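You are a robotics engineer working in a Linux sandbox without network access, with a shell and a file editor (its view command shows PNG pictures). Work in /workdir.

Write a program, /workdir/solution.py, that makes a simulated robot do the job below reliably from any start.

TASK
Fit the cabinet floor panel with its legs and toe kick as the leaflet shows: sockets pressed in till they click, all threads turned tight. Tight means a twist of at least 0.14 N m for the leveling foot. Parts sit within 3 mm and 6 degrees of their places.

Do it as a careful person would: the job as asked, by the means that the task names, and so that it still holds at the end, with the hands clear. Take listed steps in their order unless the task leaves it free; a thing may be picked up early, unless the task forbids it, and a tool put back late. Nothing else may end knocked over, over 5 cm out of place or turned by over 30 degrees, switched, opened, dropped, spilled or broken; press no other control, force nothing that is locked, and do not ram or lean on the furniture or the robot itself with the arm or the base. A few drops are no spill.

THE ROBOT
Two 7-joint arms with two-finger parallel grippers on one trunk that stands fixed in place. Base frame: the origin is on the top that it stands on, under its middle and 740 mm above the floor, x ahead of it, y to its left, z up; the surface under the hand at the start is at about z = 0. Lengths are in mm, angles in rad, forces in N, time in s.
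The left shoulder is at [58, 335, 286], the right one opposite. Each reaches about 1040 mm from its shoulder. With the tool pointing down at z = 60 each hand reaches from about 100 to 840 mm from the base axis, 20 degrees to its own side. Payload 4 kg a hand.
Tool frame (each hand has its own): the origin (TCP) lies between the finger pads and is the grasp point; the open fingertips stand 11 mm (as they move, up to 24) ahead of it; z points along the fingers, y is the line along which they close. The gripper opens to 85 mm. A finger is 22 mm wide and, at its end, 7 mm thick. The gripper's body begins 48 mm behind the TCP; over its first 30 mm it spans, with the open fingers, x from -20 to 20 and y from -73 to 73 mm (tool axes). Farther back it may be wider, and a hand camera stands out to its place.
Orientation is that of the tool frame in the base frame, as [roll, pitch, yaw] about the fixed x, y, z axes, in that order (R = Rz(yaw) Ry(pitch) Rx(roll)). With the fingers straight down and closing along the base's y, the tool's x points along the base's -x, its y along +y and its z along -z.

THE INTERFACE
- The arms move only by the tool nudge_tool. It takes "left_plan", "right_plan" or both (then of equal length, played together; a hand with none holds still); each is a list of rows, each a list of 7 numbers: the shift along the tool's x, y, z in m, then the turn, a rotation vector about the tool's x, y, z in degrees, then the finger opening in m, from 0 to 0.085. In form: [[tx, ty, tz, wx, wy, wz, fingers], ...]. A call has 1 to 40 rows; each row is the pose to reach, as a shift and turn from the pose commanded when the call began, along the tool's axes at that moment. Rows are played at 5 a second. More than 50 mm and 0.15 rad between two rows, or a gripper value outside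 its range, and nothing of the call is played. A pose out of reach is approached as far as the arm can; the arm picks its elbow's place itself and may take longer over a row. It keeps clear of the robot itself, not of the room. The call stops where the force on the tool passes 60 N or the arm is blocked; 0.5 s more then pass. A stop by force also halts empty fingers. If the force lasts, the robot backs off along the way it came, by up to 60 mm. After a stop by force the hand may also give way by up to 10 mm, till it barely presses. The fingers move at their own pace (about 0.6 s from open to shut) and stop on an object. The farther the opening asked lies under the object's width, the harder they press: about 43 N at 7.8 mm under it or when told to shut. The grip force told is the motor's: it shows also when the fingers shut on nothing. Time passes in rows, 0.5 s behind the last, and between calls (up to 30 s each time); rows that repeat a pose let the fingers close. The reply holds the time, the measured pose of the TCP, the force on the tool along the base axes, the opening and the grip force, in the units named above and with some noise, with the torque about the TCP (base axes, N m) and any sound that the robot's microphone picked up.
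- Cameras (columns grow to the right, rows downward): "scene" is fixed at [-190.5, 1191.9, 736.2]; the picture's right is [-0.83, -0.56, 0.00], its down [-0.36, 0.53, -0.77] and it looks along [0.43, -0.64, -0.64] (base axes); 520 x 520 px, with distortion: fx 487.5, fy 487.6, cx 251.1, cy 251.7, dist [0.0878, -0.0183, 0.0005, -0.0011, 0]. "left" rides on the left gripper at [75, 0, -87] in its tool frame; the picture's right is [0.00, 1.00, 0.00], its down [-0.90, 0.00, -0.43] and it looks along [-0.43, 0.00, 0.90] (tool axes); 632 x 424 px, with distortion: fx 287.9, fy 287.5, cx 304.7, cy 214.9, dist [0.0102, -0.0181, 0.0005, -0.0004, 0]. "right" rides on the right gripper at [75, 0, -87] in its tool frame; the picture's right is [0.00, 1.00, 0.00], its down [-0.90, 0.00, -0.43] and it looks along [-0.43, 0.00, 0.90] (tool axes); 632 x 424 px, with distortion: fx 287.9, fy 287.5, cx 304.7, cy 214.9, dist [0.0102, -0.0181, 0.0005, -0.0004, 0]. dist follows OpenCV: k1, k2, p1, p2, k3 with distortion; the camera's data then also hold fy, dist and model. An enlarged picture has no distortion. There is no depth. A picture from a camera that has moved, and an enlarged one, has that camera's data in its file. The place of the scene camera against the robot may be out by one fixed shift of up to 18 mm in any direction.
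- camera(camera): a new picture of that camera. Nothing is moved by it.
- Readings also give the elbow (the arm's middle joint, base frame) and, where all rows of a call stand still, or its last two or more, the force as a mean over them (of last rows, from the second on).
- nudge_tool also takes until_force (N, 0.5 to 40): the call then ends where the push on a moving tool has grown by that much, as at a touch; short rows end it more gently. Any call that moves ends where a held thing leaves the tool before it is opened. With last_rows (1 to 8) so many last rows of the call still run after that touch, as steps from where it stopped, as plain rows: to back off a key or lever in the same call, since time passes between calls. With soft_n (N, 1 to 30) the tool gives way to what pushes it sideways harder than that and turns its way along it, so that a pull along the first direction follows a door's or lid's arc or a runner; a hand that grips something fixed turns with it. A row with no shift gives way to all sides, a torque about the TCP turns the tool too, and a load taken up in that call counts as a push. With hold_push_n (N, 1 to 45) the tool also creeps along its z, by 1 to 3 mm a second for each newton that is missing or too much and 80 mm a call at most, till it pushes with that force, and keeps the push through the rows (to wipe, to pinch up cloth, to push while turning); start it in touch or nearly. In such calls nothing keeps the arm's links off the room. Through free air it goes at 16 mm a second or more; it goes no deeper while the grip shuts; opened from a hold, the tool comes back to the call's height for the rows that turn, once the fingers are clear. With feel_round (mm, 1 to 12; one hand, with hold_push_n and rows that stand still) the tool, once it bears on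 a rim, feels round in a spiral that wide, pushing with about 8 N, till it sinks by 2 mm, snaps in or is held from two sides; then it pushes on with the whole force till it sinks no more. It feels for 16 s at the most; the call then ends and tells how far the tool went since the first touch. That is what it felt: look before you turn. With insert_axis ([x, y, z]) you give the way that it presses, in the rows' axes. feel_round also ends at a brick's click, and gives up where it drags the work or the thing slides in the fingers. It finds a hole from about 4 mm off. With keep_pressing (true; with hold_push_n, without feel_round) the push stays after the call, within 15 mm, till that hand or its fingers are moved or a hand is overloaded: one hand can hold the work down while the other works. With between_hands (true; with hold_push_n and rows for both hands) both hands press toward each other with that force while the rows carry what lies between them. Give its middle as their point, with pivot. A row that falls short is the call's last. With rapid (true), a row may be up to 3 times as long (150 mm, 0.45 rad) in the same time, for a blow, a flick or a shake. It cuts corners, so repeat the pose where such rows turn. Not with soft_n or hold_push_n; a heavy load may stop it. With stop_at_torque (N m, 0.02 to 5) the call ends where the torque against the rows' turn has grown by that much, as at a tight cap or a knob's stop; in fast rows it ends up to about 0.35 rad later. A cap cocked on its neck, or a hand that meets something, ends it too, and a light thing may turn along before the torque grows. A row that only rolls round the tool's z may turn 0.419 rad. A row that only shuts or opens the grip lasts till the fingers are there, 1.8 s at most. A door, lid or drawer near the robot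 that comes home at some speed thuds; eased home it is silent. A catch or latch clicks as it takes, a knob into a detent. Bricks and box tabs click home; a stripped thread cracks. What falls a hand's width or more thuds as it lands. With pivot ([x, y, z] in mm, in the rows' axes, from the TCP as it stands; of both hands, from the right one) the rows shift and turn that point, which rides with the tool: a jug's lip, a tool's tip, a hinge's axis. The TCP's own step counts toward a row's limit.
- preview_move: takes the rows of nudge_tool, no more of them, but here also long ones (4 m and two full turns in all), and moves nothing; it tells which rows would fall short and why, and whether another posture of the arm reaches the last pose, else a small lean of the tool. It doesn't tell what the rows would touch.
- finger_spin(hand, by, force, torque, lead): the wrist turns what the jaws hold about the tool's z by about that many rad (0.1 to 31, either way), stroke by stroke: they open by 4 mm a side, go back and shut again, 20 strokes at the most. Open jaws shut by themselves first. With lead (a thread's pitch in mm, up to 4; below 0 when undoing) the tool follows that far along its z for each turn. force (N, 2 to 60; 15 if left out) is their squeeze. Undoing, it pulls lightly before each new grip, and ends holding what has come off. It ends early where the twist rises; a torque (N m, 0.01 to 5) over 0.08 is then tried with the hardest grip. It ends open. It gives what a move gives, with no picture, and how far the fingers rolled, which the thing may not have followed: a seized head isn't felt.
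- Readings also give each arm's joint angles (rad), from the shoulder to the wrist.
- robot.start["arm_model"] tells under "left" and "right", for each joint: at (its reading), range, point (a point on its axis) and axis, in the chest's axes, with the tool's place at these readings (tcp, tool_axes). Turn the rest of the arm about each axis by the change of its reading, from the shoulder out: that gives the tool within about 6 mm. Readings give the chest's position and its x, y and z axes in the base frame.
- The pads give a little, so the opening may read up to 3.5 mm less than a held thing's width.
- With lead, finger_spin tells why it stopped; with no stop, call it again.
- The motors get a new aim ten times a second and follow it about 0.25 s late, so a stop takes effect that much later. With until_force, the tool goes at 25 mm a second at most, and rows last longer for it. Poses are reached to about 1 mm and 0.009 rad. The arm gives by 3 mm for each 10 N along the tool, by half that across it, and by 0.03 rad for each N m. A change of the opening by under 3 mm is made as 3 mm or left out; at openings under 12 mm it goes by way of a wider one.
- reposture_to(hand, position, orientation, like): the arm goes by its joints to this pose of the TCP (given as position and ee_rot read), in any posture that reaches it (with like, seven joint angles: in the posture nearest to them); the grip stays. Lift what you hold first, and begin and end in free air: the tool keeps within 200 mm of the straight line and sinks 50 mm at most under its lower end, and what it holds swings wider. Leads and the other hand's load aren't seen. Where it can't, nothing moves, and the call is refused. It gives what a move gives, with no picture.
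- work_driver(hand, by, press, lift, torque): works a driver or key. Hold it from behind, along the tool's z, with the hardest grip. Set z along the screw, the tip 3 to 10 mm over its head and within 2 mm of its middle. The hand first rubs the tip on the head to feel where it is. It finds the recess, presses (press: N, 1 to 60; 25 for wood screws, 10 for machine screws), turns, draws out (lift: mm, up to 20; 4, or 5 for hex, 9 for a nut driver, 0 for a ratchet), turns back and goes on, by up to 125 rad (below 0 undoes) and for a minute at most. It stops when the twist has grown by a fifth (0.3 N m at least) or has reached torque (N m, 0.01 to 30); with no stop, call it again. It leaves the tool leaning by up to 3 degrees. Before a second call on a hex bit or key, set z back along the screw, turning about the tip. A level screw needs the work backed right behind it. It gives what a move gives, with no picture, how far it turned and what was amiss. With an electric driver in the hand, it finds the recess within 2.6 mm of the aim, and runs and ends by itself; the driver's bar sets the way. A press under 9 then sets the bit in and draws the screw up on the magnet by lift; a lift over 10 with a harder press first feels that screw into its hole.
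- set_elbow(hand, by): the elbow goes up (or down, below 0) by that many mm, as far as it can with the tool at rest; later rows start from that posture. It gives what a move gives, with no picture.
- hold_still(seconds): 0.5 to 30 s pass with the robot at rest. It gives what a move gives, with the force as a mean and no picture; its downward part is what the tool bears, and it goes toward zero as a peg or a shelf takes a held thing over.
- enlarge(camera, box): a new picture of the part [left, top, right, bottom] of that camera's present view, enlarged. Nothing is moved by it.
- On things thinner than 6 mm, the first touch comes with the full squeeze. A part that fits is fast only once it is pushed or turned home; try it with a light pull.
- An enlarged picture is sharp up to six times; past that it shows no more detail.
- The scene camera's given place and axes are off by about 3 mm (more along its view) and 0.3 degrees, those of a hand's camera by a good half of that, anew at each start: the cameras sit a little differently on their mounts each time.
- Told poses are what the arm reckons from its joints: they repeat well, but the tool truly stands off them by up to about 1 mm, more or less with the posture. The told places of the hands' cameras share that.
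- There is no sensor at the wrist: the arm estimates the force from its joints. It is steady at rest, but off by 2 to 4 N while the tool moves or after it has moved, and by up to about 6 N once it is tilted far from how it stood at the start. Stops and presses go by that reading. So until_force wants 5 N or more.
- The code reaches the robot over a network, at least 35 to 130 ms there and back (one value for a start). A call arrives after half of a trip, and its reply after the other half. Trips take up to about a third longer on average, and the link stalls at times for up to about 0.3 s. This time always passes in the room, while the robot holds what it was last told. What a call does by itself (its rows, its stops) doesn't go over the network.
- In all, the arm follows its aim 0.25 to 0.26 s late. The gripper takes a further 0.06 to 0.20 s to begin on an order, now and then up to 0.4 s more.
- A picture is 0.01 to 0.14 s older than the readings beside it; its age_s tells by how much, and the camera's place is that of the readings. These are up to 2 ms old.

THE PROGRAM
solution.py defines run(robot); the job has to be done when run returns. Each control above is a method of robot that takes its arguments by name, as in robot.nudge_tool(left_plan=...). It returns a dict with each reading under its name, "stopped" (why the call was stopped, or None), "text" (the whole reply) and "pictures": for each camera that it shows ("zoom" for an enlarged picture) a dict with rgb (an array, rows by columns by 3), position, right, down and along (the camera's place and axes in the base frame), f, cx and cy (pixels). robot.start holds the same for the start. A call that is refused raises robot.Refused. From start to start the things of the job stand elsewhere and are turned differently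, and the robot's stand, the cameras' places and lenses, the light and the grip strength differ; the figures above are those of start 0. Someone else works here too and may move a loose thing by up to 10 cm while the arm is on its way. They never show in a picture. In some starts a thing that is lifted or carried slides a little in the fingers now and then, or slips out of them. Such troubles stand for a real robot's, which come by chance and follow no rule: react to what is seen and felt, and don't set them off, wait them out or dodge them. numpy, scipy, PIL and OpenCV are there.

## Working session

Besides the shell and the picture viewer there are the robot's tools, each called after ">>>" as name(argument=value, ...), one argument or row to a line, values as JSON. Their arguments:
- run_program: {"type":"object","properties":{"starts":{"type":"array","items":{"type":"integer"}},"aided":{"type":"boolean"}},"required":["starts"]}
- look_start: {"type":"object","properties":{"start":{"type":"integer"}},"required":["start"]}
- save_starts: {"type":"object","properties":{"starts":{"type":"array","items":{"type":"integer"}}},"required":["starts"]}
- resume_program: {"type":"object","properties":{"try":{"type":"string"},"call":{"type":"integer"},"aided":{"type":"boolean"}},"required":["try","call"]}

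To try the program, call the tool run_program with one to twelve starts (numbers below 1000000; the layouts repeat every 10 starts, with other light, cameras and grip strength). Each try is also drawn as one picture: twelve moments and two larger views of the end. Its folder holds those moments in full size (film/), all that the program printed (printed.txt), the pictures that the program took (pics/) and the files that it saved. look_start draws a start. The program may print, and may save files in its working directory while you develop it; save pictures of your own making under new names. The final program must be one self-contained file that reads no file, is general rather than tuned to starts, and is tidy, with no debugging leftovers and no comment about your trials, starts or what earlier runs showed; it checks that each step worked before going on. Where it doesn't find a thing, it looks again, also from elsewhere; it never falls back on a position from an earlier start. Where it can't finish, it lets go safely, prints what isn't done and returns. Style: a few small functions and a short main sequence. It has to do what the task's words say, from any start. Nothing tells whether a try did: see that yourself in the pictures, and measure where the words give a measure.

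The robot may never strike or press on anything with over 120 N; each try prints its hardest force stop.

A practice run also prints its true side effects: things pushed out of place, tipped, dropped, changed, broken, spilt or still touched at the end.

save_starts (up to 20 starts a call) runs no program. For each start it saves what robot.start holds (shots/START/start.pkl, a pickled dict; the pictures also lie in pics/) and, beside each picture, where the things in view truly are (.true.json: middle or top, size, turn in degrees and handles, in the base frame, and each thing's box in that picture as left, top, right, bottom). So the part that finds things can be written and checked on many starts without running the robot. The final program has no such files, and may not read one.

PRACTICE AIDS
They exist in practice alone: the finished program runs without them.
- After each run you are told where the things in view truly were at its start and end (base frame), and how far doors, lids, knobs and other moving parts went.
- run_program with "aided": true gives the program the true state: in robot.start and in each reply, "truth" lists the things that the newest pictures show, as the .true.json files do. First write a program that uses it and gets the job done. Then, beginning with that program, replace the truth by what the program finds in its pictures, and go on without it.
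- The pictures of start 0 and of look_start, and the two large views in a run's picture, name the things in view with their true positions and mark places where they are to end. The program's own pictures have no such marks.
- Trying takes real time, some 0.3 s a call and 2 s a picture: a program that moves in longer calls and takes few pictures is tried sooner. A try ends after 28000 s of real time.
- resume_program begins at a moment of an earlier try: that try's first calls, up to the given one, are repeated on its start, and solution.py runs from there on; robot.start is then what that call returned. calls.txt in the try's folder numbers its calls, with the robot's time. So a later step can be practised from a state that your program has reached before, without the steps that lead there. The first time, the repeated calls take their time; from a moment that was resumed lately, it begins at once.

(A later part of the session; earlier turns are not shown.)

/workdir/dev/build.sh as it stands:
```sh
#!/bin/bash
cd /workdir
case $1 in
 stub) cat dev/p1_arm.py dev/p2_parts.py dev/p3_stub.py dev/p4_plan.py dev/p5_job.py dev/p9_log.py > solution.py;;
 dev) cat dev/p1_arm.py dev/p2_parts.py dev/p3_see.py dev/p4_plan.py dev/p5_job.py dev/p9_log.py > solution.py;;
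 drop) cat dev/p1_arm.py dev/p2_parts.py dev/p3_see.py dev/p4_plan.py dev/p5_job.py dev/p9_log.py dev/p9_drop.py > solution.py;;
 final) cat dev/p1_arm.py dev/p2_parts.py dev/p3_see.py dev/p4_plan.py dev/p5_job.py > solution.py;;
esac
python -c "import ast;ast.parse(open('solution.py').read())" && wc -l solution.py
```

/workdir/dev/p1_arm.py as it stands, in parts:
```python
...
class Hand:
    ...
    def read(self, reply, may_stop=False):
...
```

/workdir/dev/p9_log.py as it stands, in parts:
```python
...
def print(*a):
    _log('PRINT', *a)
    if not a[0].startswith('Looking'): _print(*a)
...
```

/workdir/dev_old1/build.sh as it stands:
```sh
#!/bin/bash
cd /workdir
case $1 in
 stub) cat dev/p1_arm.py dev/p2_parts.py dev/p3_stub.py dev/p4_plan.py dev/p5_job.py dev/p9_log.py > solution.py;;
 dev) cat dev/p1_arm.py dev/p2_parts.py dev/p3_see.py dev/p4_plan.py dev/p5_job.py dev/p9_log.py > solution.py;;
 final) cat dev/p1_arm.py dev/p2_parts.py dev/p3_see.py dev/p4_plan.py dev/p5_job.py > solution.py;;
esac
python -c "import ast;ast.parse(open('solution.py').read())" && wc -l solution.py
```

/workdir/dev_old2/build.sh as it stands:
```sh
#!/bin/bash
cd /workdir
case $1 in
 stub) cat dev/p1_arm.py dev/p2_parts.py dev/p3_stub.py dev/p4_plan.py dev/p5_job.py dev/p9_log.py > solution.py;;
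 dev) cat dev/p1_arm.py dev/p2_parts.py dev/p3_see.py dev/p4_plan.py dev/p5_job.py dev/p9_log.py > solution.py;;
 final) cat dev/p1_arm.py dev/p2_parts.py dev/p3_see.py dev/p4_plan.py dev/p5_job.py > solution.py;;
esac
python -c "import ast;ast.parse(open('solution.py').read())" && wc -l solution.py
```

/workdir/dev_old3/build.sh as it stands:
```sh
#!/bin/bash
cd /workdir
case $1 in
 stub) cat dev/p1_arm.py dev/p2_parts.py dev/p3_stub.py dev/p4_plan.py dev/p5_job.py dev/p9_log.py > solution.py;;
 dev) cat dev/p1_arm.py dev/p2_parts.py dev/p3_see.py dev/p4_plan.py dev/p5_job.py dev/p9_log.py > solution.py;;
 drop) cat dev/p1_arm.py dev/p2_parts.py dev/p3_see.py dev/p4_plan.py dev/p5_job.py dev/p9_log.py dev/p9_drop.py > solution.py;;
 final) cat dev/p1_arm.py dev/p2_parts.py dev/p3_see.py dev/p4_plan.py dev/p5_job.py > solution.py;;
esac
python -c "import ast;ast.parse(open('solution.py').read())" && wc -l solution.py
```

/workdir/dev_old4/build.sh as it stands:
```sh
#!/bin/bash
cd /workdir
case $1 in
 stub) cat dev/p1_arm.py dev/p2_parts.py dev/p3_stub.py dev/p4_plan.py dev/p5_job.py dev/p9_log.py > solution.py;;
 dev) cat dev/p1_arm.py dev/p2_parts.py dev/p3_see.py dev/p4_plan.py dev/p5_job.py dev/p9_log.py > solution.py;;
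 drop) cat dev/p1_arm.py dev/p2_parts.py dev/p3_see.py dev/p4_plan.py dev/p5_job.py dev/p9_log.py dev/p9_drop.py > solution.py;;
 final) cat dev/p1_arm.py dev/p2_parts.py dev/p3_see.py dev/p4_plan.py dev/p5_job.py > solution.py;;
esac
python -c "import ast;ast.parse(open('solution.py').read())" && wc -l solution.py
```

```bash
cd /workdir; cat > dev/twist2.py <<'E'
import sys,glob,re,numpy as np
A=[];B=[];C=[];D=[];E=[]
for d in sorted(sum((glob.glob(f'/workdir/runs/{r}_*') for r in sys.argv[1:]),[])):
    L=open(d+'/moves.txt').read().split('\n')
    rows=[]
    for l in L:
        m=re.match(r'\s*([\d.]+) (.) (\S+)\s+p\[(.*?)\] F\[(.*?)\] Tz (\S+) gap (\S+)',l)
        if m: rows.append((float(m[1]),m[3],np.array(m[5].split(),float),float(m[6]),'passed its' in l,np.array(m[4].split(),float)))
    ends=[i for i,r in enumerate(rows) if r[1].startswith('move<tighten') and rows[i-1][1].startswith('stroke')]
    prev=0
    for e in ends:
        starts=[i for i in range(prev,e) if rows[i][1].startswith('move<stroke')]; prev=e
        if len(starts)<10 or rows[starts[-2]+1][4]: continue
        A.append(np.mean([rows[s+1][3] for s in starts[1:7]])); D.append(rows[starts[-3]+1][3])
        B.append(rows[starts[-2]+1][3]); C.append(rows[starts[-2]+2][3]); E.append(np.mean([rows[s+2][3] for s in starts[1:7]]))
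A,B,C,D,E=map(np.array,(A,B,C,D,E))
for n,x in (('running 15N',A),('running, eased',E),('seated 15N',D),('final 45N',B),('final, eased',C),('final - eased',B-C),('final - running',B-A),('running-eased',A-E)):
    print(f'{n:16s} n{len(x)} mean {x.mean():.3f} sd {x.std():.3f} pct5/50/95 {np.percentile(x,[5,50,95]).round(2)}')
E
python dev/twist2.py 031 025
```

```text
running 15N      n75 mean 0.016 sd 0.086 pct5/50/95 [-0.14  0.01  0.15]
running, eased   n75 mean -0.046 sd 0.094 pct5/50/95 [-0.2  -0.05  0.09]
seated 15N       n75 mean 0.056 sd 0.102 pct5/50/95 [-0.1   0.07  0.24]
final 45N        n75 mean 0.161 sd 0.121 pct5/50/95 [-0.02  0.14  0.37]
final, eased     n75 mean -0.043 sd 0.126 pct5/50/95 [-0.26 -0.04  0.14]
final - eased    n75 mean 0.204 sd 0.108 pct5/50/95 [0.05 0.21 0.39]
final - running  n75 mean 0.145 sd 0.091 pct5/50/95 [0.   0.13 0.27]
running-eased    n75 mean 0.062 sd 0.054 pct5/50/95 [-0.02  0.06  0.17]
```

```bash
cd /workdir; for d in runs/00[2-9]* runs/01[0-9]* runs/020*; do echo "== $d: $(wc -l < $d/solution.py) lines; $(grep -c finger_spin $d/solution.py) spin; printed $(wc -c < $d/printed.txt)"; done; ls -la dev_old1 | head -20
```

```text
== runs/002_start0: 45 lines; 0 spin; printed 3704
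== runs/003_start0: 55 lines; 0 spin; printed 0
== runs/004_start3: 71 lines; 0 spin; printed 464
== runs/005_start3: 83 lines; 0 spin; printed 5751
== runs/006_start3: 92 lines; 0 spin; printed 4908
== runs/007_start3: 110 lines; 0 spin; printed 10331
== runs/008_start3: 79 lines; 1 spin; printed 1524
== runs/009_start3: 87 lines; 1 spin; printed 3270
== runs/010_start3: 78 lines; 0 spin; printed 2987
== runs/011_start3: 91 lines; 0 spin; printed 5255
== runs/012_start3: 86 lines; 0 spin; printed 1674
== runs/013_start3: 94 lines; 0 spin; printed 974
== runs/014_start3: 97 lines; 0 spin; printed 1185
== runs/015_start3: 97 lines; 0 spin; printed 4773
== runs/016_start3: 89 lines; 0 spin; printed 2601
== runs/017_start3: 82 lines; 0 spin; printed 3659
== runs/018_start3: 78 lines; 0 spin; printed 6904
== runs/019_start3: 92 lines; 0 spin; printed 5114
== runs/020_start3: 663 lines; 0 spin; printed 1637
total 108
drwxr-xr-x  2 agent agent  4096 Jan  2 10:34 .
drwxr-xr-x 12 agent agent  4096 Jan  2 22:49 ..
-rw-r--r--  1 agent agent  3579 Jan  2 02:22 base.py
-rwxr-xr-x  1 agent agent   451 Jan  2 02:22 build.sh
-rw-r--r--  1 agent agent   490 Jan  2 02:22 mont.py
-rw-r--r--  1 agent agent  1635 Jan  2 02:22 off.py
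-rw-r--r--  1 agent agent  2025 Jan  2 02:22 offplan.py
-rw-r--r--  1 agent agent  2238 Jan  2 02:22 offsurvey.py
-rw-r--r--  1 agent agent  7434 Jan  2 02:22 p1_arm.py
-rw-r--r--  1 agent agent  6152 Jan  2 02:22 p2_parts.py
-rw-r--r--  1 agent agent 12532 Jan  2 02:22 p3_see.py
-rw-r--r--  1 agent agent  5122 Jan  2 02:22 p3_stub.py
-rw-r--r--  1 agent agent  6377 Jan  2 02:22 p4_plan.py
-rw-r--r--  1 agent agent  7048 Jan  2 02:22 p5_job.py
-rw-r--r--  1 agent agent  2136 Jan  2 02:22 p9_log.py
-rw-r--r--  1 agent agent  1341 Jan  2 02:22 rect.py
-rw-r--r--  1 agent agent   674 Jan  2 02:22 showpk.py
-rw-r--r--  1 agent agent  2131 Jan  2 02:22 stats.py
-rw-r--r--  1 agent agent   780 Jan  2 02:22 t1.py
```

```bash
cd /workdir; for r in 008 009 015 016 017 018 019; do d=$(ls -d runs/${r}_*); echo "=========== $r"; sed -n '/^def run/,$p' $d/solution.py | cut -c1-170 | head -42; echo "--- printed"; cut -c1-170 $d/printed.txt | head -22; done | head -330
```

```text
=========== 008
def run(robot):
    A = Arm(robot, 'right')
    h = np.array([300.4, -127.9, 0])
    A.go(h + 100 * UP, down(90), g=45)
    for by in [6.3, 6.3, -3]:
        A.r = robot.finger_spin(hand='right', by=by, force=30, torque=0.3); rep(A, 'spin')
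        truth(robot, 'right', 'leg', A.p)
    A.go(g=22); rep(A, 'grip')
    A.go(A.p + 10 * UP, step=2, until_force=8); rep(A, 'pull')
    truth(robot, 'right', 'leg', A.p)
    A.go(A.p - 12 * UP, step=2, until_force=8); rep(A, 'back')
    A.go(g=55)
    A.go(h + 250 * UP)
    truth(robot, 'right', 'leg', A.p)
--- printed
spin 178.9 [299.8, -127.7, 99.5] F [-0.6, -2.1, 0.9] T [0.5, -0.07, -0.03] gap 47.1 0.0 q [ 1.19  0.41  0.64  2.26 -0.45  0.59 -1.79] ['fingers rolled: 6.301', 'strokes: 
    cabinet leg [299.0, -128.0, 72.0] 121.0 0 [25.0, 118.0]
    leg socket [300.0, -128.0, 29.0] 103.0 0 [8.0, 49.0]
spin 212.8 [299.9, -127.6, 99.8] F [-1.1, -0.1, 1.1] T [0.01, -0.14, -0.08] gap 47.1 0.1 q [ 1.21  0.41  0.66  2.26 -0.46  0.59 -1.81] ['fingers rolled: 6.301', 'strokes:
    cabinet leg [300.0, -128.0, 72.0] 121.0 0 [25.0, 118.0]
    leg socket [300.0, -128.0, 29.0] 104.0 0 [8.0, 49.0]
spin 222.1 [299.6, -128.9, 100.1] F [0.5, 0.1, -1.3] T [0.07, -0.17, 0.04] gap 47.1 0.0 q [ 0.46  0.38 -0.3   2.23  0.21  0.54  0.48] ['fingers rolled: -3.002', 'strokes:
    cabinet leg [301.0, -128.0, 72.0] -67.0 0 [25.0, 118.0]
    leg socket [300.0, -128.0, 29.0] 104.0 0 [8.0, 49.0]
grip 223.4 [299.5, -128.9, 100.1] F [0.3, -0.1, -0.9] T [0.11, -0.16, 0.04] gap 31.3 34.4 q [ 0.46  0.38 -0.3   2.23  0.21  0.54  0.48] []
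pull 224.9 [299.1, -129.1, 110.3] F [-0.8, 0.1, 0.1] T [-0.04, -0.24, -0.1] gap 31.3 34.3 q [ 0.45  0.36 -0.31  2.22  0.2   0.58  0.49] []
    cabinet leg [300.0, -128.0, 82.0] -67.0 1 [35.0, 129.0]
    leg socket [300.0, -128.0, 29.0] 104.0 0 [8.0, 49.0]
back 227.0 [299.9, -128.5, 100.0] F [1.1, -1.5, 6.1] T [0.27, 0.24, 0.08] gap 31.3 33.9 q [ 0.46  0.38 -0.3   2.23  0.21  0.54  0.48] []
    cabinet leg [301.0, -127.0, 72.0] -67.0 0 [25.0, 118.0]
    leg socket [300.0, -128.0, 29.0] 104.0 0 [8.0, 49.0]
=========== 009
def run(robot):
    A = Arm(robot, 'right'); L = Arm(robot, 'left')
    h = np.array([300.4, -127.9, 0])
    src = np.array([390, -349, 0])
    A.jump(src + 250 * UP, down(90))
    A.go(src + 80 * UP, down(90), g=70)
    A.go(src + 36 * UP, down(90)); rep(A, 'down')
    A.go(g=40); rep(A, 'grip')
    A.go(src + 250 * UP); rep(A, 'lift')
    pic = truth(robot, 'right', 'foot', A.p)
    A.jump(h + 250 * UP, down(90))
    A.go(h + 165 * UP, down(90), hold=2); rep(A, 'near')
    pic = truth(robot, 'right', '', A.p)
    L.jump([250, 60, 260], down(-90, -50))
    L.go([290, 30, 130], down(-90, -50))
    pic = truth(robot, 'left', '', A.p)
    zoom(robot, 'left', pic, h + 90 * UP, 80)
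    A.go(A.p - 40 * UP, step=2, until_force=6); rep(A, 'touch')
    pic = truth(robot, 'left', '', A.p)
    zoom(robot, 'left', pic, h + 90 * UP, 80)
    for by in [3, 6.3, 6.3, 6.3]:
        A.r = robot.finger_spin(hand='right', by=by, force=20, torque=0.3, lead=3); rep(A, 'spin')
        pic = truth(robot, 'left', '', A.p)
        zoom(robot, 'left', pic, h + 90 * UP, 80)
--- printed
jump [-0.06  0.12  0.    1.93 -0.    1.09 -1.51] [ 0.01  0.12  0.07  1.93 -0.01  1.1  -1.5 ] [ 0.1 -0.1  0. ] [ 0.09  0.   -0.07]
down 148.1 [389.4, -348.7, 35.7] F [-0.3, -1.1, 2.0] T [0.27, -0.09, -0.07] gap 70.1 0.1 q [-0.05  0.56  0.01  2.24 -0.02  0.34 -1.5 ] []
grip 149.2 [389.3, -348.8, 35.9] F [1.2, 0.4, -0.8] T [0.06, 0.13, 0.03] gap 49.3 33.4 q [-0.06  0.56  0.01  2.24 -0.02  0.34 -1.49] []
lift 151.0 [390.7, -348.5, 250.3] F [0.0, 0.1, -0.5] T [0.0, -0.02, 0.12] gap 49.3 33.2 q [-0.03  0.12  0.04  1.93 -0.01  1.09 -1.5 ] []
    leveling foot [391.0, -349.0, 231.0] -103.0 0 [214.0, 247.0]
jump [ 0.7   0.08  0.    1.97 -0.    1.09 -2.27] [ 0.71  0.08  0.02  1.97 -0.01  1.09 -2.26] [-0.3  0.4  0.4] [-0.09  0.29  0.1 ]
near 155.6 [300.8, -128.5, 164.8] F [2.1, -1.7, 0.9] T [0.24, 0.23, -0.19] gap 49.3 33.1 q [ 0.71  0.22  0.01  2.13  0.    0.79 -2.26] []
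    cabinet leg [300.0, -128.0, 72.0] 120.0 0 [25.0, 118.0]
    leg socket [300.0, -128.0, 29.0] 103.0 0 [8.0, 49.0]
    leveling foot [301.0, -129.0, 145.0] -103.0 1 [128.0, 161.0]
jump [ 0.17 -0.    0.    2.48 -1.2   0.94 -0.85] [-0.04  0.   -0.21  2.48 -1.2   0.94 -0.84] [-0.1 -0.3  0.4] [ 0.11 -0.15 -0.18]
    cabinet leg [300.0, -128.0, 72.0] 120.0 0 [25.0, 118.0]
    leg socket [300.0, -128.0, 29.0] 103.0 0 [8.0, 49.0]
    leveling foot [301.0, -129.0, 145.0] -103.0 1 [129.0, 161.0]
touch 165.0 [300.4, -128.3, 149.2] F [1.1, 0.7, -0.4] T [-0.03, 0.04, 0.03] gap 49.3 33.5 q [ 0.71  0.25  0.01  2.16 -0.    0.73 -2.26] ["stopped in row 11 (right hand): 
    cabinet leg [300.0, -129.0, 72.0] 122.0 0 [25.0, 118.0]
    leg socket [300.0, -128.0, 29.0] 104.0 0 [8.0, 49.0]
    leveling foot [300.0, -129.0, 129.0] -103.0 0 [113.0, 146.0]
spin 185.0 [301.4, -127.9, 149.0] F [1.4, -0.2, 0.9] T [0.02, 0.29, -0.2] gap 71.9 0.0 q [ 1.68  0.57  1.41  2.18 -0.69  0.99 -2.35] ['fingers rolled: 3.002', 'strokes: 3
    cabinet leg [300.0, -128.0, 72.0] -47.0 0 [25.0, 118.0]
    leg socket [300.0, -128.0, 29.0] 104.0 0 [8.0, 49.0]
    leveling foot [300.0, -128.0, 129.0] 84.0 0 [113.0, 145.0]
=========== 015
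def run(robot):
    A = Arm(robot, 'right'); L = Arm(robot, 'left')
    A.g = 0.035
    h = np.array([300.4, -127.6, 0])
    def tr():
        r = robot.camera(camera='right')
        o = {t['name']: t for t in r['truth'] if np.linalg.norm(np.array(t['centre'][:2]) - h[:2]) < 20}
        if 'cabinet leg' not in o:
            r = robot.camera(camera='left')
            o.update({t['name']: t for t in r['truth'] if np.linalg.norm(np.array(t['centre'][:2]) - h[:2]) < 20})
        f, l = o['leveling foot'], o['cabinet leg']
        print('     foot', f['foot_top_z'], f['yaw'], 'leg', l['yaw'], 'rel', (f['yaw'] - l['yaw']) % 360, 'LT', A.r['left_torque'], A.r['left_wrist_force'])
    twist(A, 0, 6, hold_push_n=2)
    A.go(g=62)
    A.go(h + 139 * UP, down(155), g=62)
    A.go(g=30)
    A.go(h + 260 * UP)
    h = np.array([420, -180, 160])
    A.go(h + 139 * UP, down(145)); rep(A)
    L.go(L.p + 130 * UP)
    R = down(122, 80)
    L.jump(h + 75 * UP - 60 * R.apply(UP), R)
    L.go(g=55)
    robot.camera(camera='left')
    L.go(h + 75 * UP - 6 * R.apply(UP), R, until_force=8); rep(L)
    L.go(g=15); rep(L)
    robot.camera(camera='scene')
    tr()
    for i in range(18):
        twist(A, 6, 3, hold=0); rep(A, 'turn')
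        tr()
--- printed
 337.7 [420.1, -180.0, 298.2] F [-0.3, 0.4, -2.3] T [-0.3, -0.05, -0.16] gap 49.9 41.8 q [ 0.6   0.22  0.26  1.65 -0.05  1.29 -0.94] []
jump [ 0.88  0.68  0.    2.47 -3.01  1.4  -3.14] [ 0.78  0.69 -0.13  2.47 -3.02  1.4  -3.05] [-0.29 -0.01 -0.52] [ 0.05 -0.1  -0.12]
 350.0 [417.4, -174.7, 235.7] F [-1.4, 1.3, -1.9] T [-0.34, -0.04, 0.38] gap 54.9 0.0 q [ 0.7   0.75 -0.27  2.3  -3.05  1.27 -2.96] []
 351.2 [415.9, -175.4, 235.6] F [-2.9, 0.1, -1.1] T [-0.28, -0.02, 0.26] gap 31.6 42.0 q [ 0.7   0.75 -0.27  2.3  -3.05  1.27 -2.96] []
     foot [258.0, 291.0] 78.0 leg -56.0 rel 134.0 LT [-0.14, 0.18, 0.27] [0.0, 1.1, 0.2]
turn 352.5 [420.2, -178.5, 298.0] F [1.5, 0.9, -0.5] T [-0.01, -0.3, 0.64] gap 49.9 41.5 q [ 0.61  0.21  0.26  1.65 -0.06  1.28 -1.02] []
     foot [258.0, 290.0] 74.0 leg -61.0 rel 135.0 LT [-0.29, 0.02, -0.53] [-1.9, 1.2, -0.7]
turn 353.7 [420.4, -178.9, 298.3] F [2.9, 1.6, -1.4] T [0.14, -0.11, 0.41] gap 49.9 41.8 q [ 0.62  0.21  0.28  1.65 -0.06  1.28 -1.12] []
     foot [258.0, 291.0] 68.0 leg -67.0 rel 135.0 LT [-0.42, 0.01, -0.04] [-3.9, -0.1, -0.9]
turn 355.0 [420.3, -179.1, 298.5] F [4.8, 0.6, -2.6] T [0.26, 0.05, 0.75] gap 49.9 42.1 q [ 0.63  0.21  0.29  1.66 -0.06  1.28 -1.22] []
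     foot [258.0, 291.0] 62.0 leg -73.0 rel 135.0 LT [-0.29, 0.04, -0.45] [-4.5, 1.2, -0.5]
turn 356.2 [420.3, -178.6, 298.1] F [1.7, 1.5, 0.4] T [0.04, -0.15, 0.73] gap 49.9 42.3 q [ 0.64  0.21  0.3   1.66 -0.06  1.28 -1.33] []
     foot [257.0, 291.0] 56.0 leg -79.0 rel 135.0 LT [-0.41, -0.07, -0.56] [-3.2, 1.3, -2.3]
turn 357.4 [420.0, -178.7, 298.3] F [3.3, 0.9, -1.7] T [0.07, -0.3, 0.58] gap 49.9 41.9 q [ 0.65  0.21  0.32  1.66 -0.06  1.28 -1.44] []
     foot [257.0, 291.0] 50.0 leg -85.0 rel 135.0 LT [-0.34, -0.06, -0.32] [-4.6, 1.5, -2.3]
turn 358.7 [420.0, -178.9, 298.5] F [1.4, 0.1, -2.7] T [0.23, -0.43, 0.63] gap 49.9 41.9 q [ 0.66  0.21  0.33  1.66 -0.07  1.28 -1.54] []
     foot [257.0, 291.0] 44.0 leg -91.0 rel 135.0 LT [-0.34, 0.09, -0.1] [-4.5, 1.6, -1.7]
turn 359.9 [420.5, -179.0, 298.4] F [2.3, -1.8, -1.7] T [0.28, -0.3, 0.87] gap 49.9 41.5 q [ 0.67  0.21  0.34  1.66 -0.07  1.28 -1.63] []
     foot [258.0, 291.0] 39.0 leg -96.0 rel 135.0 LT [-0.15, 0.19, -0.34] [-4.3, 1.8, -0.3]
turn 361.1 [420.0, -178.7, 298.1] F [2.1, 0.3, -2.9] T [0.15, -0.27, 0.66] gap 49.9 42.2 q [ 0.68  0.21  0.36  1.66 -0.07  1.28 -1.74] []
     foot [257.0, 291.0] 32.0 leg -103.0 rel 135.0 LT [-0.12, 0.23, -0.4] [-3.4, 1.1, -0.2]
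turn 362.4 [420.1, -178.9, 298.0] F [2.9, 1.5, 0.0] T [0.13, -0.2, 0.52] gap 49.9 41.3 q [ 0.7   0.21  0.37  1.67 -0.07  1.27 -1.85] []
=========== 016
def run(robot):
    A = Arm(robot, 'right'); L = Arm(robot, 'left')
    A.g = 0.030
    h = np.array([420, -180, 160])
    def tr():
        r = robot.camera(camera='left')
        o = {t['name']: t for t in r['truth'] if np.linalg.norm(np.array(t['centre'][:2]) - h[:2]) < 20}
        f, l = o['leveling foot'], o['cabinet leg']
        print('     foot', f['foot_top_z'], f['yaw'], 'leg', l['yaw'], 'rel', (f['yaw'] - l['yaw']) % 360)
    out = []
    for c in range(14):
        twist(A, -60, 6); rep(A, 'undo')
        if c < 3: tr()
        row = []
        for i in range(12):
            twist(A, 5 + (1 if i == 11 else 0), 2)
            row.append([A.r['right_torque'][2], A.r['left_torque'][2]])
        if c < 3: tr()
        out.append(row)
    out = np.array(out)
    np.set_printoptions(precision=3)
    print(out.mean(0).T); print(out.std(0).T)
    tr()
--- printed
undo 353.1 [420.4, -179.1, 298.6] F [3.6, 0.3, 1.1] T [0.06, 0.17, 0.12] gap 49.9 42.1 q [ 0.47  0.21  0.1   1.64 -0.02  1.29  0.08] []
     foot [258.0, 291.0] 139.0 leg -56.0 rel 195.0
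     foot [258.0, 291.0] 78.0 leg -57.0 rel 135.0
undo 366.6 [420.5, -178.7, 298.4] F [3.4, 2.5, 0.6] T [-0.29, 0.01, -0.1] gap 49.9 41.8 q [ 0.5   0.21  0.13  1.65 -0.03  1.29  0.05] []
     foot [258.0, 291.0] 137.0 leg -56.0 rel 193.0
     foot [258.0, 291.0] 78.0 leg -57.0 rel 135.0
undo 380.4 [420.4, -178.5, 298.5] F [4.0, 1.1, -0.6] T [0.15, 0.16, 0.02] gap 49.9 42.1 q [ 0.48  0.21  0.11  1.64 -0.02  1.29  0.03] []
     foot [258.0, 291.0] 137.0 leg -56.0 rel 193.0
     foot [258.0, 291.0] 77.0 leg -58.0 rel 135.0
undo 394.1 [420.4, -178.4, 298.3] F [5.3, 1.5, 1.2] T [0.0, 0.34, -0.27] gap 49.9 41.9 q [ 0.51  0.21  0.14  1.65 -0.03  1.29  0.02] []
undo 407.6 [420.2, -178.7, 298.1] F [3.3, 2.7, -0.2] T [-0.06, 0.04, 0.0] gap 49.9 42.2 q [ 0.49  0.21  0.11  1.65 -0.02  1.29 -0.01] []
undo 421.0 [420.1, -178.7, 298.1] F [2.7, 2.4, 1.1] T [-0.12, 0.09, -0.03] gap 49.9 41.4 q [ 0.52  0.21  0.15  1.65 -0.03  1.28 -0.01] []
undo 434.6 [420.3, -178.8, 298.1] F [3.2, 1.3, -0.8] T [0.17, 0.14, -0.14] gap 49.9 41.5 q [ 0.49  0.21  0.12  1.65 -0.03  1.29 -0.04] []
undo 448.0 [420.0, -178.5, 298.2] F [2.8, 1.3, 1.0] T [0.16, 0.19, -0.12] gap 49.9 41.2 q [ 0.47  0.21  0.1   1.65 -0.02  1.29 -0.06] []
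undo 461.5 [420.4, -178.4, 298.3] F [4.8, 0.1, 1.5] T [0.27, 0.55, -0.04] gap 49.9 41.5 q [ 0.5   0.21  0.13  1.64 -0.03  1.29 -0.07] []
undo 475.0 [420.1, -178.6, 298.7] F [3.9, 0.7, -1.5] T [0.08, 0.15, -0.19] gap 49.9 42.3 q [ 0.48  0.21  0.11  1.64 -0.02  1.29 -0.09] []
undo 488.5 [420.0, -178.7, 298.6] F [2.2, 1.9, 0.1] T [0.31, 0.16, -0.11] gap 49.9 41.8 q [ 0.5   0.21  0.14  1.64 -0.03  1.29 -0.1 ] []
undo 501.9 [420.0, -178.5, 298.0] F [1.5, 2.2, 0.8] T [0.14, -0.18, -0.02] gap 49.9 41.9 q [ 0.48  0.21  0.11  1.65 -0.02  1.29 -0.12] []
undo 515.5 [420.4, -178.7, 298.1] F [2.8, 2.9, 0.8] T [0.09, 0.07, -0.26] gap 49.9 41.9 q [ 0.51  0.21  0.14  1.65 -0.03  1.29 -0.13] []
undo 529.0 [420.5, -178.5, 298.2] F [3.4, 3.2, -1.8] T [-0.16, 0.42, -0.23] gap 49.9 41.8 q [ 0.49  0.21  0.12  1.64 -0.02  1.29 -0.15] []
[[-0.062 -0.071 -0.069 -0.064 -0.064 -0.024  0.008  0.04   0.079  0.119  0.125  0.541]
 [ 0.354  0.336  0.343  0.343  0.325  0.36   0.234  0.204  0.165  0.141  0.086 -0.234]]
=========== 017
def run(robot):
    A = Arm(robot, 'right'); L = Arm(robot, 'left')
    rep(A); rep(L)
    L.go(L.p+[0,0,max(0,280-L.p[2])]); L.jump([250, 650, 280], down(0))
    A.go(A.p+[0,0,max(0,250-A.p[2])], g=50)
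    r = tr(robot,'scene')
    A.jump([350,175,200], down(0)); rep(A)
    r = tr(robot,'right')
    A.go([350,175,78], g=40); rep(A)
    A.go(g=0); rep(A,'closed')
    tr(robot,'right')
    A.go([350,175,200]); rep(A,'lifted')
    tr(robot,'right')
    A.go([260,-22,200], down(-89)); rep(A,'over')
    tr(robot,'right'); tr(robot,'scene')
--- printed
 142.6 [300.1, -129.5, 235.7] F [-0.8, -1.2, 0.5] T [0.22, -0.1, -0.12] gap 55.2 0.1 q [ 0.69  0.1  -0.01  2.    0.    1.04 -2.27] ['taken']
 142.6 [300.2, 499.7, 299.1] F [0.0, -0.9, 1.1] T [0.18, 0.05, 0.17] gap 60.1 0.2 q [-0.45 -0.02  0.17  1.9   0.    1.25 -0.96] ['taken']
jump [-1.03  0.19  0.    1.74  0.    1.21 -2.11] [-0.99  0.19  0.06  1.74 -0.01  1.22 -2.09] [ 0.1 -0.1  0. ] [-0.21 -0.06  0.09]
    cabinet floor panel [363.0, -21.0, 10.0] [300.0, 240.0, 19.0] -89.0 0 [0.0, 19.0]
    cabinet leg [300.0, -128.0, 72.0] [32.0, 32.0, 93.0] 120.0 0 [25.0, 118.0]
    cabinet leg [295.0, 82.0, 72.0] [32.0, 32.0, 93.0] -89.0 0 [25.0, 118.0]
    cabinet leg [541.0, -335.0, 47.0] [32.0, 32.0, 93.0] -61.0 0 [0.0, 93.0]
    cabinet leg [202.0, -213.0, 47.0] [32.0, 32.0, 93.0] -81.0 0 [0.0, 93.0]
    toe kick [350.0, 199.0, 52.0] [300.0, 60.0, 92.0] 0.0 0 [6.0, 98.0]
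jump [ 1.05  0.73  0.    1.13 -0.    1.28  2.09] [ 1.05  0.73 -0.    1.13  0.    1.28  2.09] [-0.3 -0.4 -0.4] [-0.09 -0.   -0.21]
 162.8 [349.7, 174.6, 199.6] F [1.6, -0.2, 2.5] T [0.15, 0.24, -0.03] gap 49.9 0.1 q [ 1.05  0.73 -0.    1.13  0.    1.28  2.09] []
    cabinet floor panel [363.0, -21.0, 10.0] [300.0, 240.0, 19.0] -89.0 0 [0.0, 19.0]
    cabinet leg [300.0, -128.0, 72.0] [32.0, 32.0, 93.0] 120.0 0 [25.0, 118.0]
    cabinet leg [295.0, 82.0, 72.0] [32.0, 32.0, 93.0] -89.0 0 [25.0, 118.0]
    cabinet leg [541.0, -335.0, 47.0] [32.0, 32.0, 93.0] -61.0 0 [0.0, 93.0]
    toe kick [350.0, 199.0, 52.0] [300.0, 60.0, 92.0] 0.0 0 [6.0, 98.0]
 164.2 [350.5, 175.6, 78.6] F [1.2, -0.3, 0.8] T [-0.06, 0.03, 0.06] gap 40.0 0.1 q [ 1.05  0.86  0.01  1.28 -0.01  0.99  2.1 ] []
closed 165.4 [350.4, 175.2, 78.4] F [0.1, -0.6, -0.3] T [-0.04, -0.13, 0.07] gap 12.1 42.0 q [ 1.06  0.86  0.01  1.28 -0.01  0.99  2.1 ] []
    cabinet floor panel [363.0, -21.0, 10.0] [300.0, 240.0, 19.0] -89.0 0 [0.0, 19.0]
    cabinet leg [300.0, -128.0, 72.0] [32.0, 32.0, 93.0] 120.0 0 [25.0, 118.0]
    cabinet leg [295.0, 82.0, 72.0] [32.0, 32.0, 93.0] -89.0 0 [25.0, 118.0]
    cabinet leg [541.0, -335.0, 47.0] [32.0, 32.0, 93.0] -61.0 0 [0.0, 93.0]
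=========== 018
def run(robot):
    A = Arm(robot, 'right')
    A.g = 0
    for off, dy in (([0,0],0), ([2,0],0), ([0,2.5],0), ([-3,0],0), ([0,0],1.5)):
        print('== off', off, dy)
        p = np.array([259.5+off[0], -24+off[1], 170])
        A.go(p, down(-89+dy)); rep(A,'over')
        A.go(p+[0,0,-85], step=3, until_force=10); rep(A,'down')
        tr(robot,'scene')
        A.go(A.p*[1,1,0]+[0,0,170], step=15); rep(A,'up')
        tr(robot,'scene')
--- printed
== off [0, 0] 0
over 170.8 [259.5, -24.1, 169.7] F [0.9, -0.9, -2.1] T [0.2, 0.13, 0.07] gap 12.1 42.1 q [ 1.29  0.32  0.39  1.99 -0.15  0.86  0.76] []
down 177.4 [259.7, -24.4, 91.5] F [1.5, -0.4, -0.5] T [0.1, 0.21, 0.0] gap 12.1 41.8 q [ 1.22  0.47  0.3   2.09 -0.24  0.61  0.83] ["stopped in row 29 (right hand): the f
    cabinet floor panel [363.0, -21.0, 10.0] [300.0, 240.0, 19.0] -89.0 0 [0.0, 19.0]
    cabinet leg [300.0, -129.0, 72.0] [32.0, 32.0, 93.0] 120.0 0 [25.0, 118.0]
    cabinet leg [295.0, 82.0, 72.0] [32.0, 32.0, 93.0] -89.0 0 [25.0, 118.0]
    cabinet leg [202.0, -213.0, 47.0] [32.0, 32.0, 93.0] -81.0 0 [0.0, 93.0]
    toe kick [284.0, -23.0, 65.0] [300.0, 60.0, 92.0] -89.0 0 [19.0, 111.0]
up 179.2 [260.6, -24.2, 170.5] F [0.9, -2.6, -3.1] T [0.38, 0.13, -0.04] gap 12.1 41.8 q [ 1.26  0.32  0.35  1.98 -0.14  0.86  0.74] []
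    cabinet floor panel [363.0, -21.0, 10.0] [300.0, 240.0, 19.0] -89.0 0 [0.0, 19.0]
    cabinet leg [300.0, -128.0, 72.0] [32.0, 32.0, 93.0] 119.0 0 [25.0, 118.0]
    cabinet leg [295.0, 82.0, 72.0] [32.0, 32.0, 93.0] -90.0 0 [25.0, 118.0]
    cabinet leg [202.0, -213.0, 47.0] [32.0, 32.0, 93.0] -81.0 0 [0.0, 93.0]
    toe kick [285.0, -24.0, 144.0] [300.0, 60.0, 92.0] -89.0 0 [98.0, 190.0]
== off [2, 0] 0
over 180.1 [260.7, -24.6, 169.1] F [1.1, -0.2, -1.7] T [0.02, 0.1, -0.06] gap 12.1 42.0 q [ 1.26  0.32  0.34  1.99 -0.14  0.86  0.75] []
down 186.5 [260.8, -23.6, 91.7] F [-0.5, -2.2, -0.6] T [0.24, 0.08, -0.1] gap 12.1 41.8 q [ 1.21  0.47  0.3   2.08 -0.23  0.61  0.83] ["stopped in row 29 (right hand): th
    cabinet floor panel [363.0, -21.0, 10.0] [300.0, 240.0, 19.0] -89.0 0 [0.0, 19.0]
    cabinet leg [300.0, -128.0, 72.0] [32.0, 32.0, 93.0] 119.0 0 [25.0, 118.0]
    cabinet leg [296.0, 83.0, 72.0] [32.0, 32.0, 93.0] -88.0 3 [25.0, 120.0]
    cabinet leg [202.0, -213.0, 47.0] [32.0, 32.0, 93.0] -81.0 0 [0.0, 93.0]
    toe kick [285.0, -23.0, 65.0] [300.0, 60.0, 92.0] -89.0 0 [19.0, 111.0]
=========== 019
def run(robot):
    A = Arm(robot, 'right')
    h = np.array([300, -128, 160])
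    def tr():
        r = robot.camera(camera='scene')
        o = {t['name']: t for t in r['truth'] if np.linalg.norm(np.array(t['centre'][:2]) - h[:2]) < 20}
        f, l = o.get('leveling foot'), o.get('cabinet leg')
        if not (f and l):
            r = robot.camera(camera='right')
            o.update({t['name']: t for t in r['truth'] if np.linalg.norm(np.array(t['centre'][:2]) - h[:2]) < 20})
            f, l = o.get('leveling foot'), o.get('cabinet leg')
        print('     foot', f and (f['centre'], f['foot_top_z'], f['yaw'], f['tilt']), 'leg', l and l['yaw'], 'rel', f and l and (f['yaw'] - l['yaw']) % 360)
    rep(A); tr()
    A.go(g=66); A.go([300.4,-127.9,185]); 
    az = np.degrees(np.arctan2(-128+330, 300-60))
    y0 = az + 180 + 80
    A.jump([300.4,-127.9,200], down(y0))
    A.go([300.4,-127.9,172], down(y0), g=26); rep(A)
    A.go([300.4,-127.9,150], step=2, until_force=6); rep(A,'touch'); tr()
    for k in range(11):
        twist(A, 160, 8, pre=1, hold_push_n=15 if k<9 else 45); rep(A,'turn'); tr()
        z = A.p[2]
        up = abs(A.r['right_wrist_force'][2])/2.5+5
        rows = [[0,0,-up/1000,0,0,0,A.g]]*2+[[0,0,-up/1000,0,0,-160*k/8,A.g] for k in range(1,9)]
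        A.r = robot.nudge_tool(right_plan=rows); rep(A,'back')
        A.go([300.4,-127.9,z], down(y0))
    tr()
--- printed
 165.1 [300.4, -128.1, 149.2] F [0.9, 0.7, -0.4] T [-0.04, 0.01, 0.03] gap 49.3 32.8 q [ 0.71  0.25  0.01  2.16 -0.    0.73 -2.26] ['2.51 times; it has an f, cx and cy of
     foot ([300.0, -129.0, 129.0], [113.0, 146.0], -103.0, 0) leg 122.0 rel 135.0
jump [0.7  0.16 0.   2.07 0.   0.91 1.4 ] [ 0.61  0.16 -0.1   2.07  0.02  0.91  1.38] [ 0.  -0.3 -0.1] [ 0.09  0.   -0.22]
 179.5 [300.2, -127.7, 172.3] F [0.4, -1.8, 1.7] T [0.34, 0.07, -0.14] gap 26.7 0.1 q [ 0.67  0.21 -0.04  2.12  0.01  0.81  1.39] []
touch 181.0 [300.4, -127.5, 168.8] F [-1.3, -0.5, 0.2] T [0.23, -0.18, -0.21] gap 26.7 0.0 q [ 0.67  0.21 -0.04  2.13  0.01  0.8   1.39] ["stopped in row 5 (right hand): 
     foot ([300.0, -128.0, 129.0], [113.0, 145.0], -103.0, 0) leg 122.0 rel 135.0
turn 186.0 [300.9, -127.4, 167.6] F [-1.9, -3.4, 17.6] T [0.0, 0.02, -0.13] gap 26.7 1.6 q [ 1.05  0.22  0.42  2.14 -0.13  0.81 -1.24] []
     foot ([300.0, -127.0, 128.0], [112.0, 144.0], 97.0, 0) leg 118.0 rel 339.0
back 189.2 [300.9, -127.1, 173.8] F [1.2, -1.9, -0.4] T [0.33, 0.07, 0.03] gap 26.4 0.0 q [-0.28  0.71 -1.5   2.09  0.79  1.14  0.5 ] []
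turn 194.9 [300.0, -127.1, 166.2] F [-2.8, 1.0, 13.8] T [0.04, 0.01, -0.01] gap 26.4 0.5 q [ 0.16  0.28 -0.65  2.12  0.23  0.81 -1.65] []
     foot ([301.0, -128.0, 126.0], [110.0, 142.0], -63.0, 0) leg 116.0 rel 181.0
back 198.2 [300.7, -128.5, 170.5] F [-0.6, 2.1, 0.6] T [-0.25, -0.06, -0.05] gap 26.4 0.1 q [-0.26  0.9  -1.67  2.1   0.93  1.32  0.31] []
turn 203.9 [300.0, -127.1, 164.6] F [0.4, -1.0, 13.7] T [0.01, 0.16, -0.1] gap 26.7 1.7 q [ 0.01  0.34 -0.85  2.12  0.35  0.83 -1.77] []
     foot ([300.0, -127.0, 125.0], [109.0, 141.0], 138.0, 0) leg 115.0 rel 23.0
back 207.0 [300.2, -127.8, 170.4] F [1.4, 0.2, -0.5] T [-0.01, 0.17, -0.01] gap 26.4 0.1 q [-0.21  1.09 -1.83  2.1   1.03  1.53  0.15] []
turn 212.7 [299.8, -127.1, 162.9] F [0.7, 0.3, 12.9] T [-0.08, 0.35, 0.0] gap 26.4 0.5 q [-0.13  0.44 -1.09  2.11  0.51  0.88 -1.96] []
     foot ([300.0, -127.0, 123.0], [107.0, 139.0], -22.0, 0) leg 113.0 rel 225.0
back 215.9 [299.6, -128.0, 168.6] F [-1.5, -0.6, 2.1] T [0.22, -0.31, -0.04] gap 26.4 0.1 q [-0.21  1.06 -1.8   2.1   1.02  1.49  0.17] []
turn 221.7 [300.9, -126.9, 161.3] F [-4.6, -0.4, 16.8] T [0.02, -0.12, -0.14] gap 26.7 1.5 q [-0.1   0.43 -1.05  2.11  0.48  0.88 -1.93] []
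     foot ([301.0, -127.0, 122.0], [105.0, 138.0], 178.0, 0) leg 112.0 rel 66.0
back 224.9 [300.2, -127.8, 168.6] F [0.2, 1.3, 1.2] T [-0.2, -0.06, -0.01] gap 26.4 0.0 q [-0.22  1.03 -1.78  2.1   1.01  1.46  0.19] []
turn 230.6 [300.4, -126.8, 159.8] F [-3.5, -1.1, 16.0] T [0.21, -0.02, -0.1] gap 26.7 0.8 q [-0.09  0.41 -1.02  2.12  0.47  0.86 -1.9 ] []
```

```bash
cd /workdir; python - <<'E'
import glob,re,collections
for r in ('021','022','023','024','025','026','027','028'):
    c=collections.Counter()
    for f in glob.glob(f'/workdir/runs/{r}_*/log.txt'):
        for m in re.finditer(r'thread \(([\d.]+), \[([\d.]+), ([\d.]+)\].*-> \(([\d.]+), \[([\d.]+), ([\d.]+)\]',open(f).read()):
            c[round((float(m[4])-float(m[1])+180)%360-180)]+=1
    print(r,sorted(c.items()))
E
diff <(sed -n '/^def stroke/,/^def next_step/p' runs/025_start*0/solution.py | head -70) <(sed -n '/^def stroke/,/^def next_step/p' dev/p5_job.py) | head -30
```

```text
021 []
022 []
023 [(-1, 1), (0, 5), (1, 2)]
024 []
025 [(-1, 5), (0, 26), (1, 5)]
026 [(-1, 1), (0, 7), (1, 3), (3, 1)]
027 [(-1, 5), (0, 15), (1, 3)]
028 []
```

```bash
cd /workdir; dev/build.sh final; cp solution.py dev/final_v1.py; grep -n -i -E "truth|open\(|pickle|debug|start [0-9]|trial|earlier" solution.py; tail -22 solution.py
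```

```text
1192 solution.py
    undone = [f"{job.wanted(kind)} x {kind.name} to fit" for kind in KINDS if job.wanted(kind)]
    undone += ["the toe kick to fit"] * (not job.kick_fitted)
    undone += [f"{4 - len(job.tight)} x foot to tighten"] * (len(job.tight) < 4)
    print(f"Not done: {', '.join(undone)}." if undone else "Done.")


def run(robot):
    job = Job([Hand(robot, "right"), Hand(robot, "left")])
    for _ in range(ATTEMPTS):
        try:
            free_hands(job)
            survey(job)
            while next_step(job):
                pass
            break
        except Retry as trouble:
            print(f"Looking again: {trouble}.")
        except GiveUp as trouble:
            print(f"Giving up: {trouble}.")
            break
    withdraw(job)
    report(job)
```

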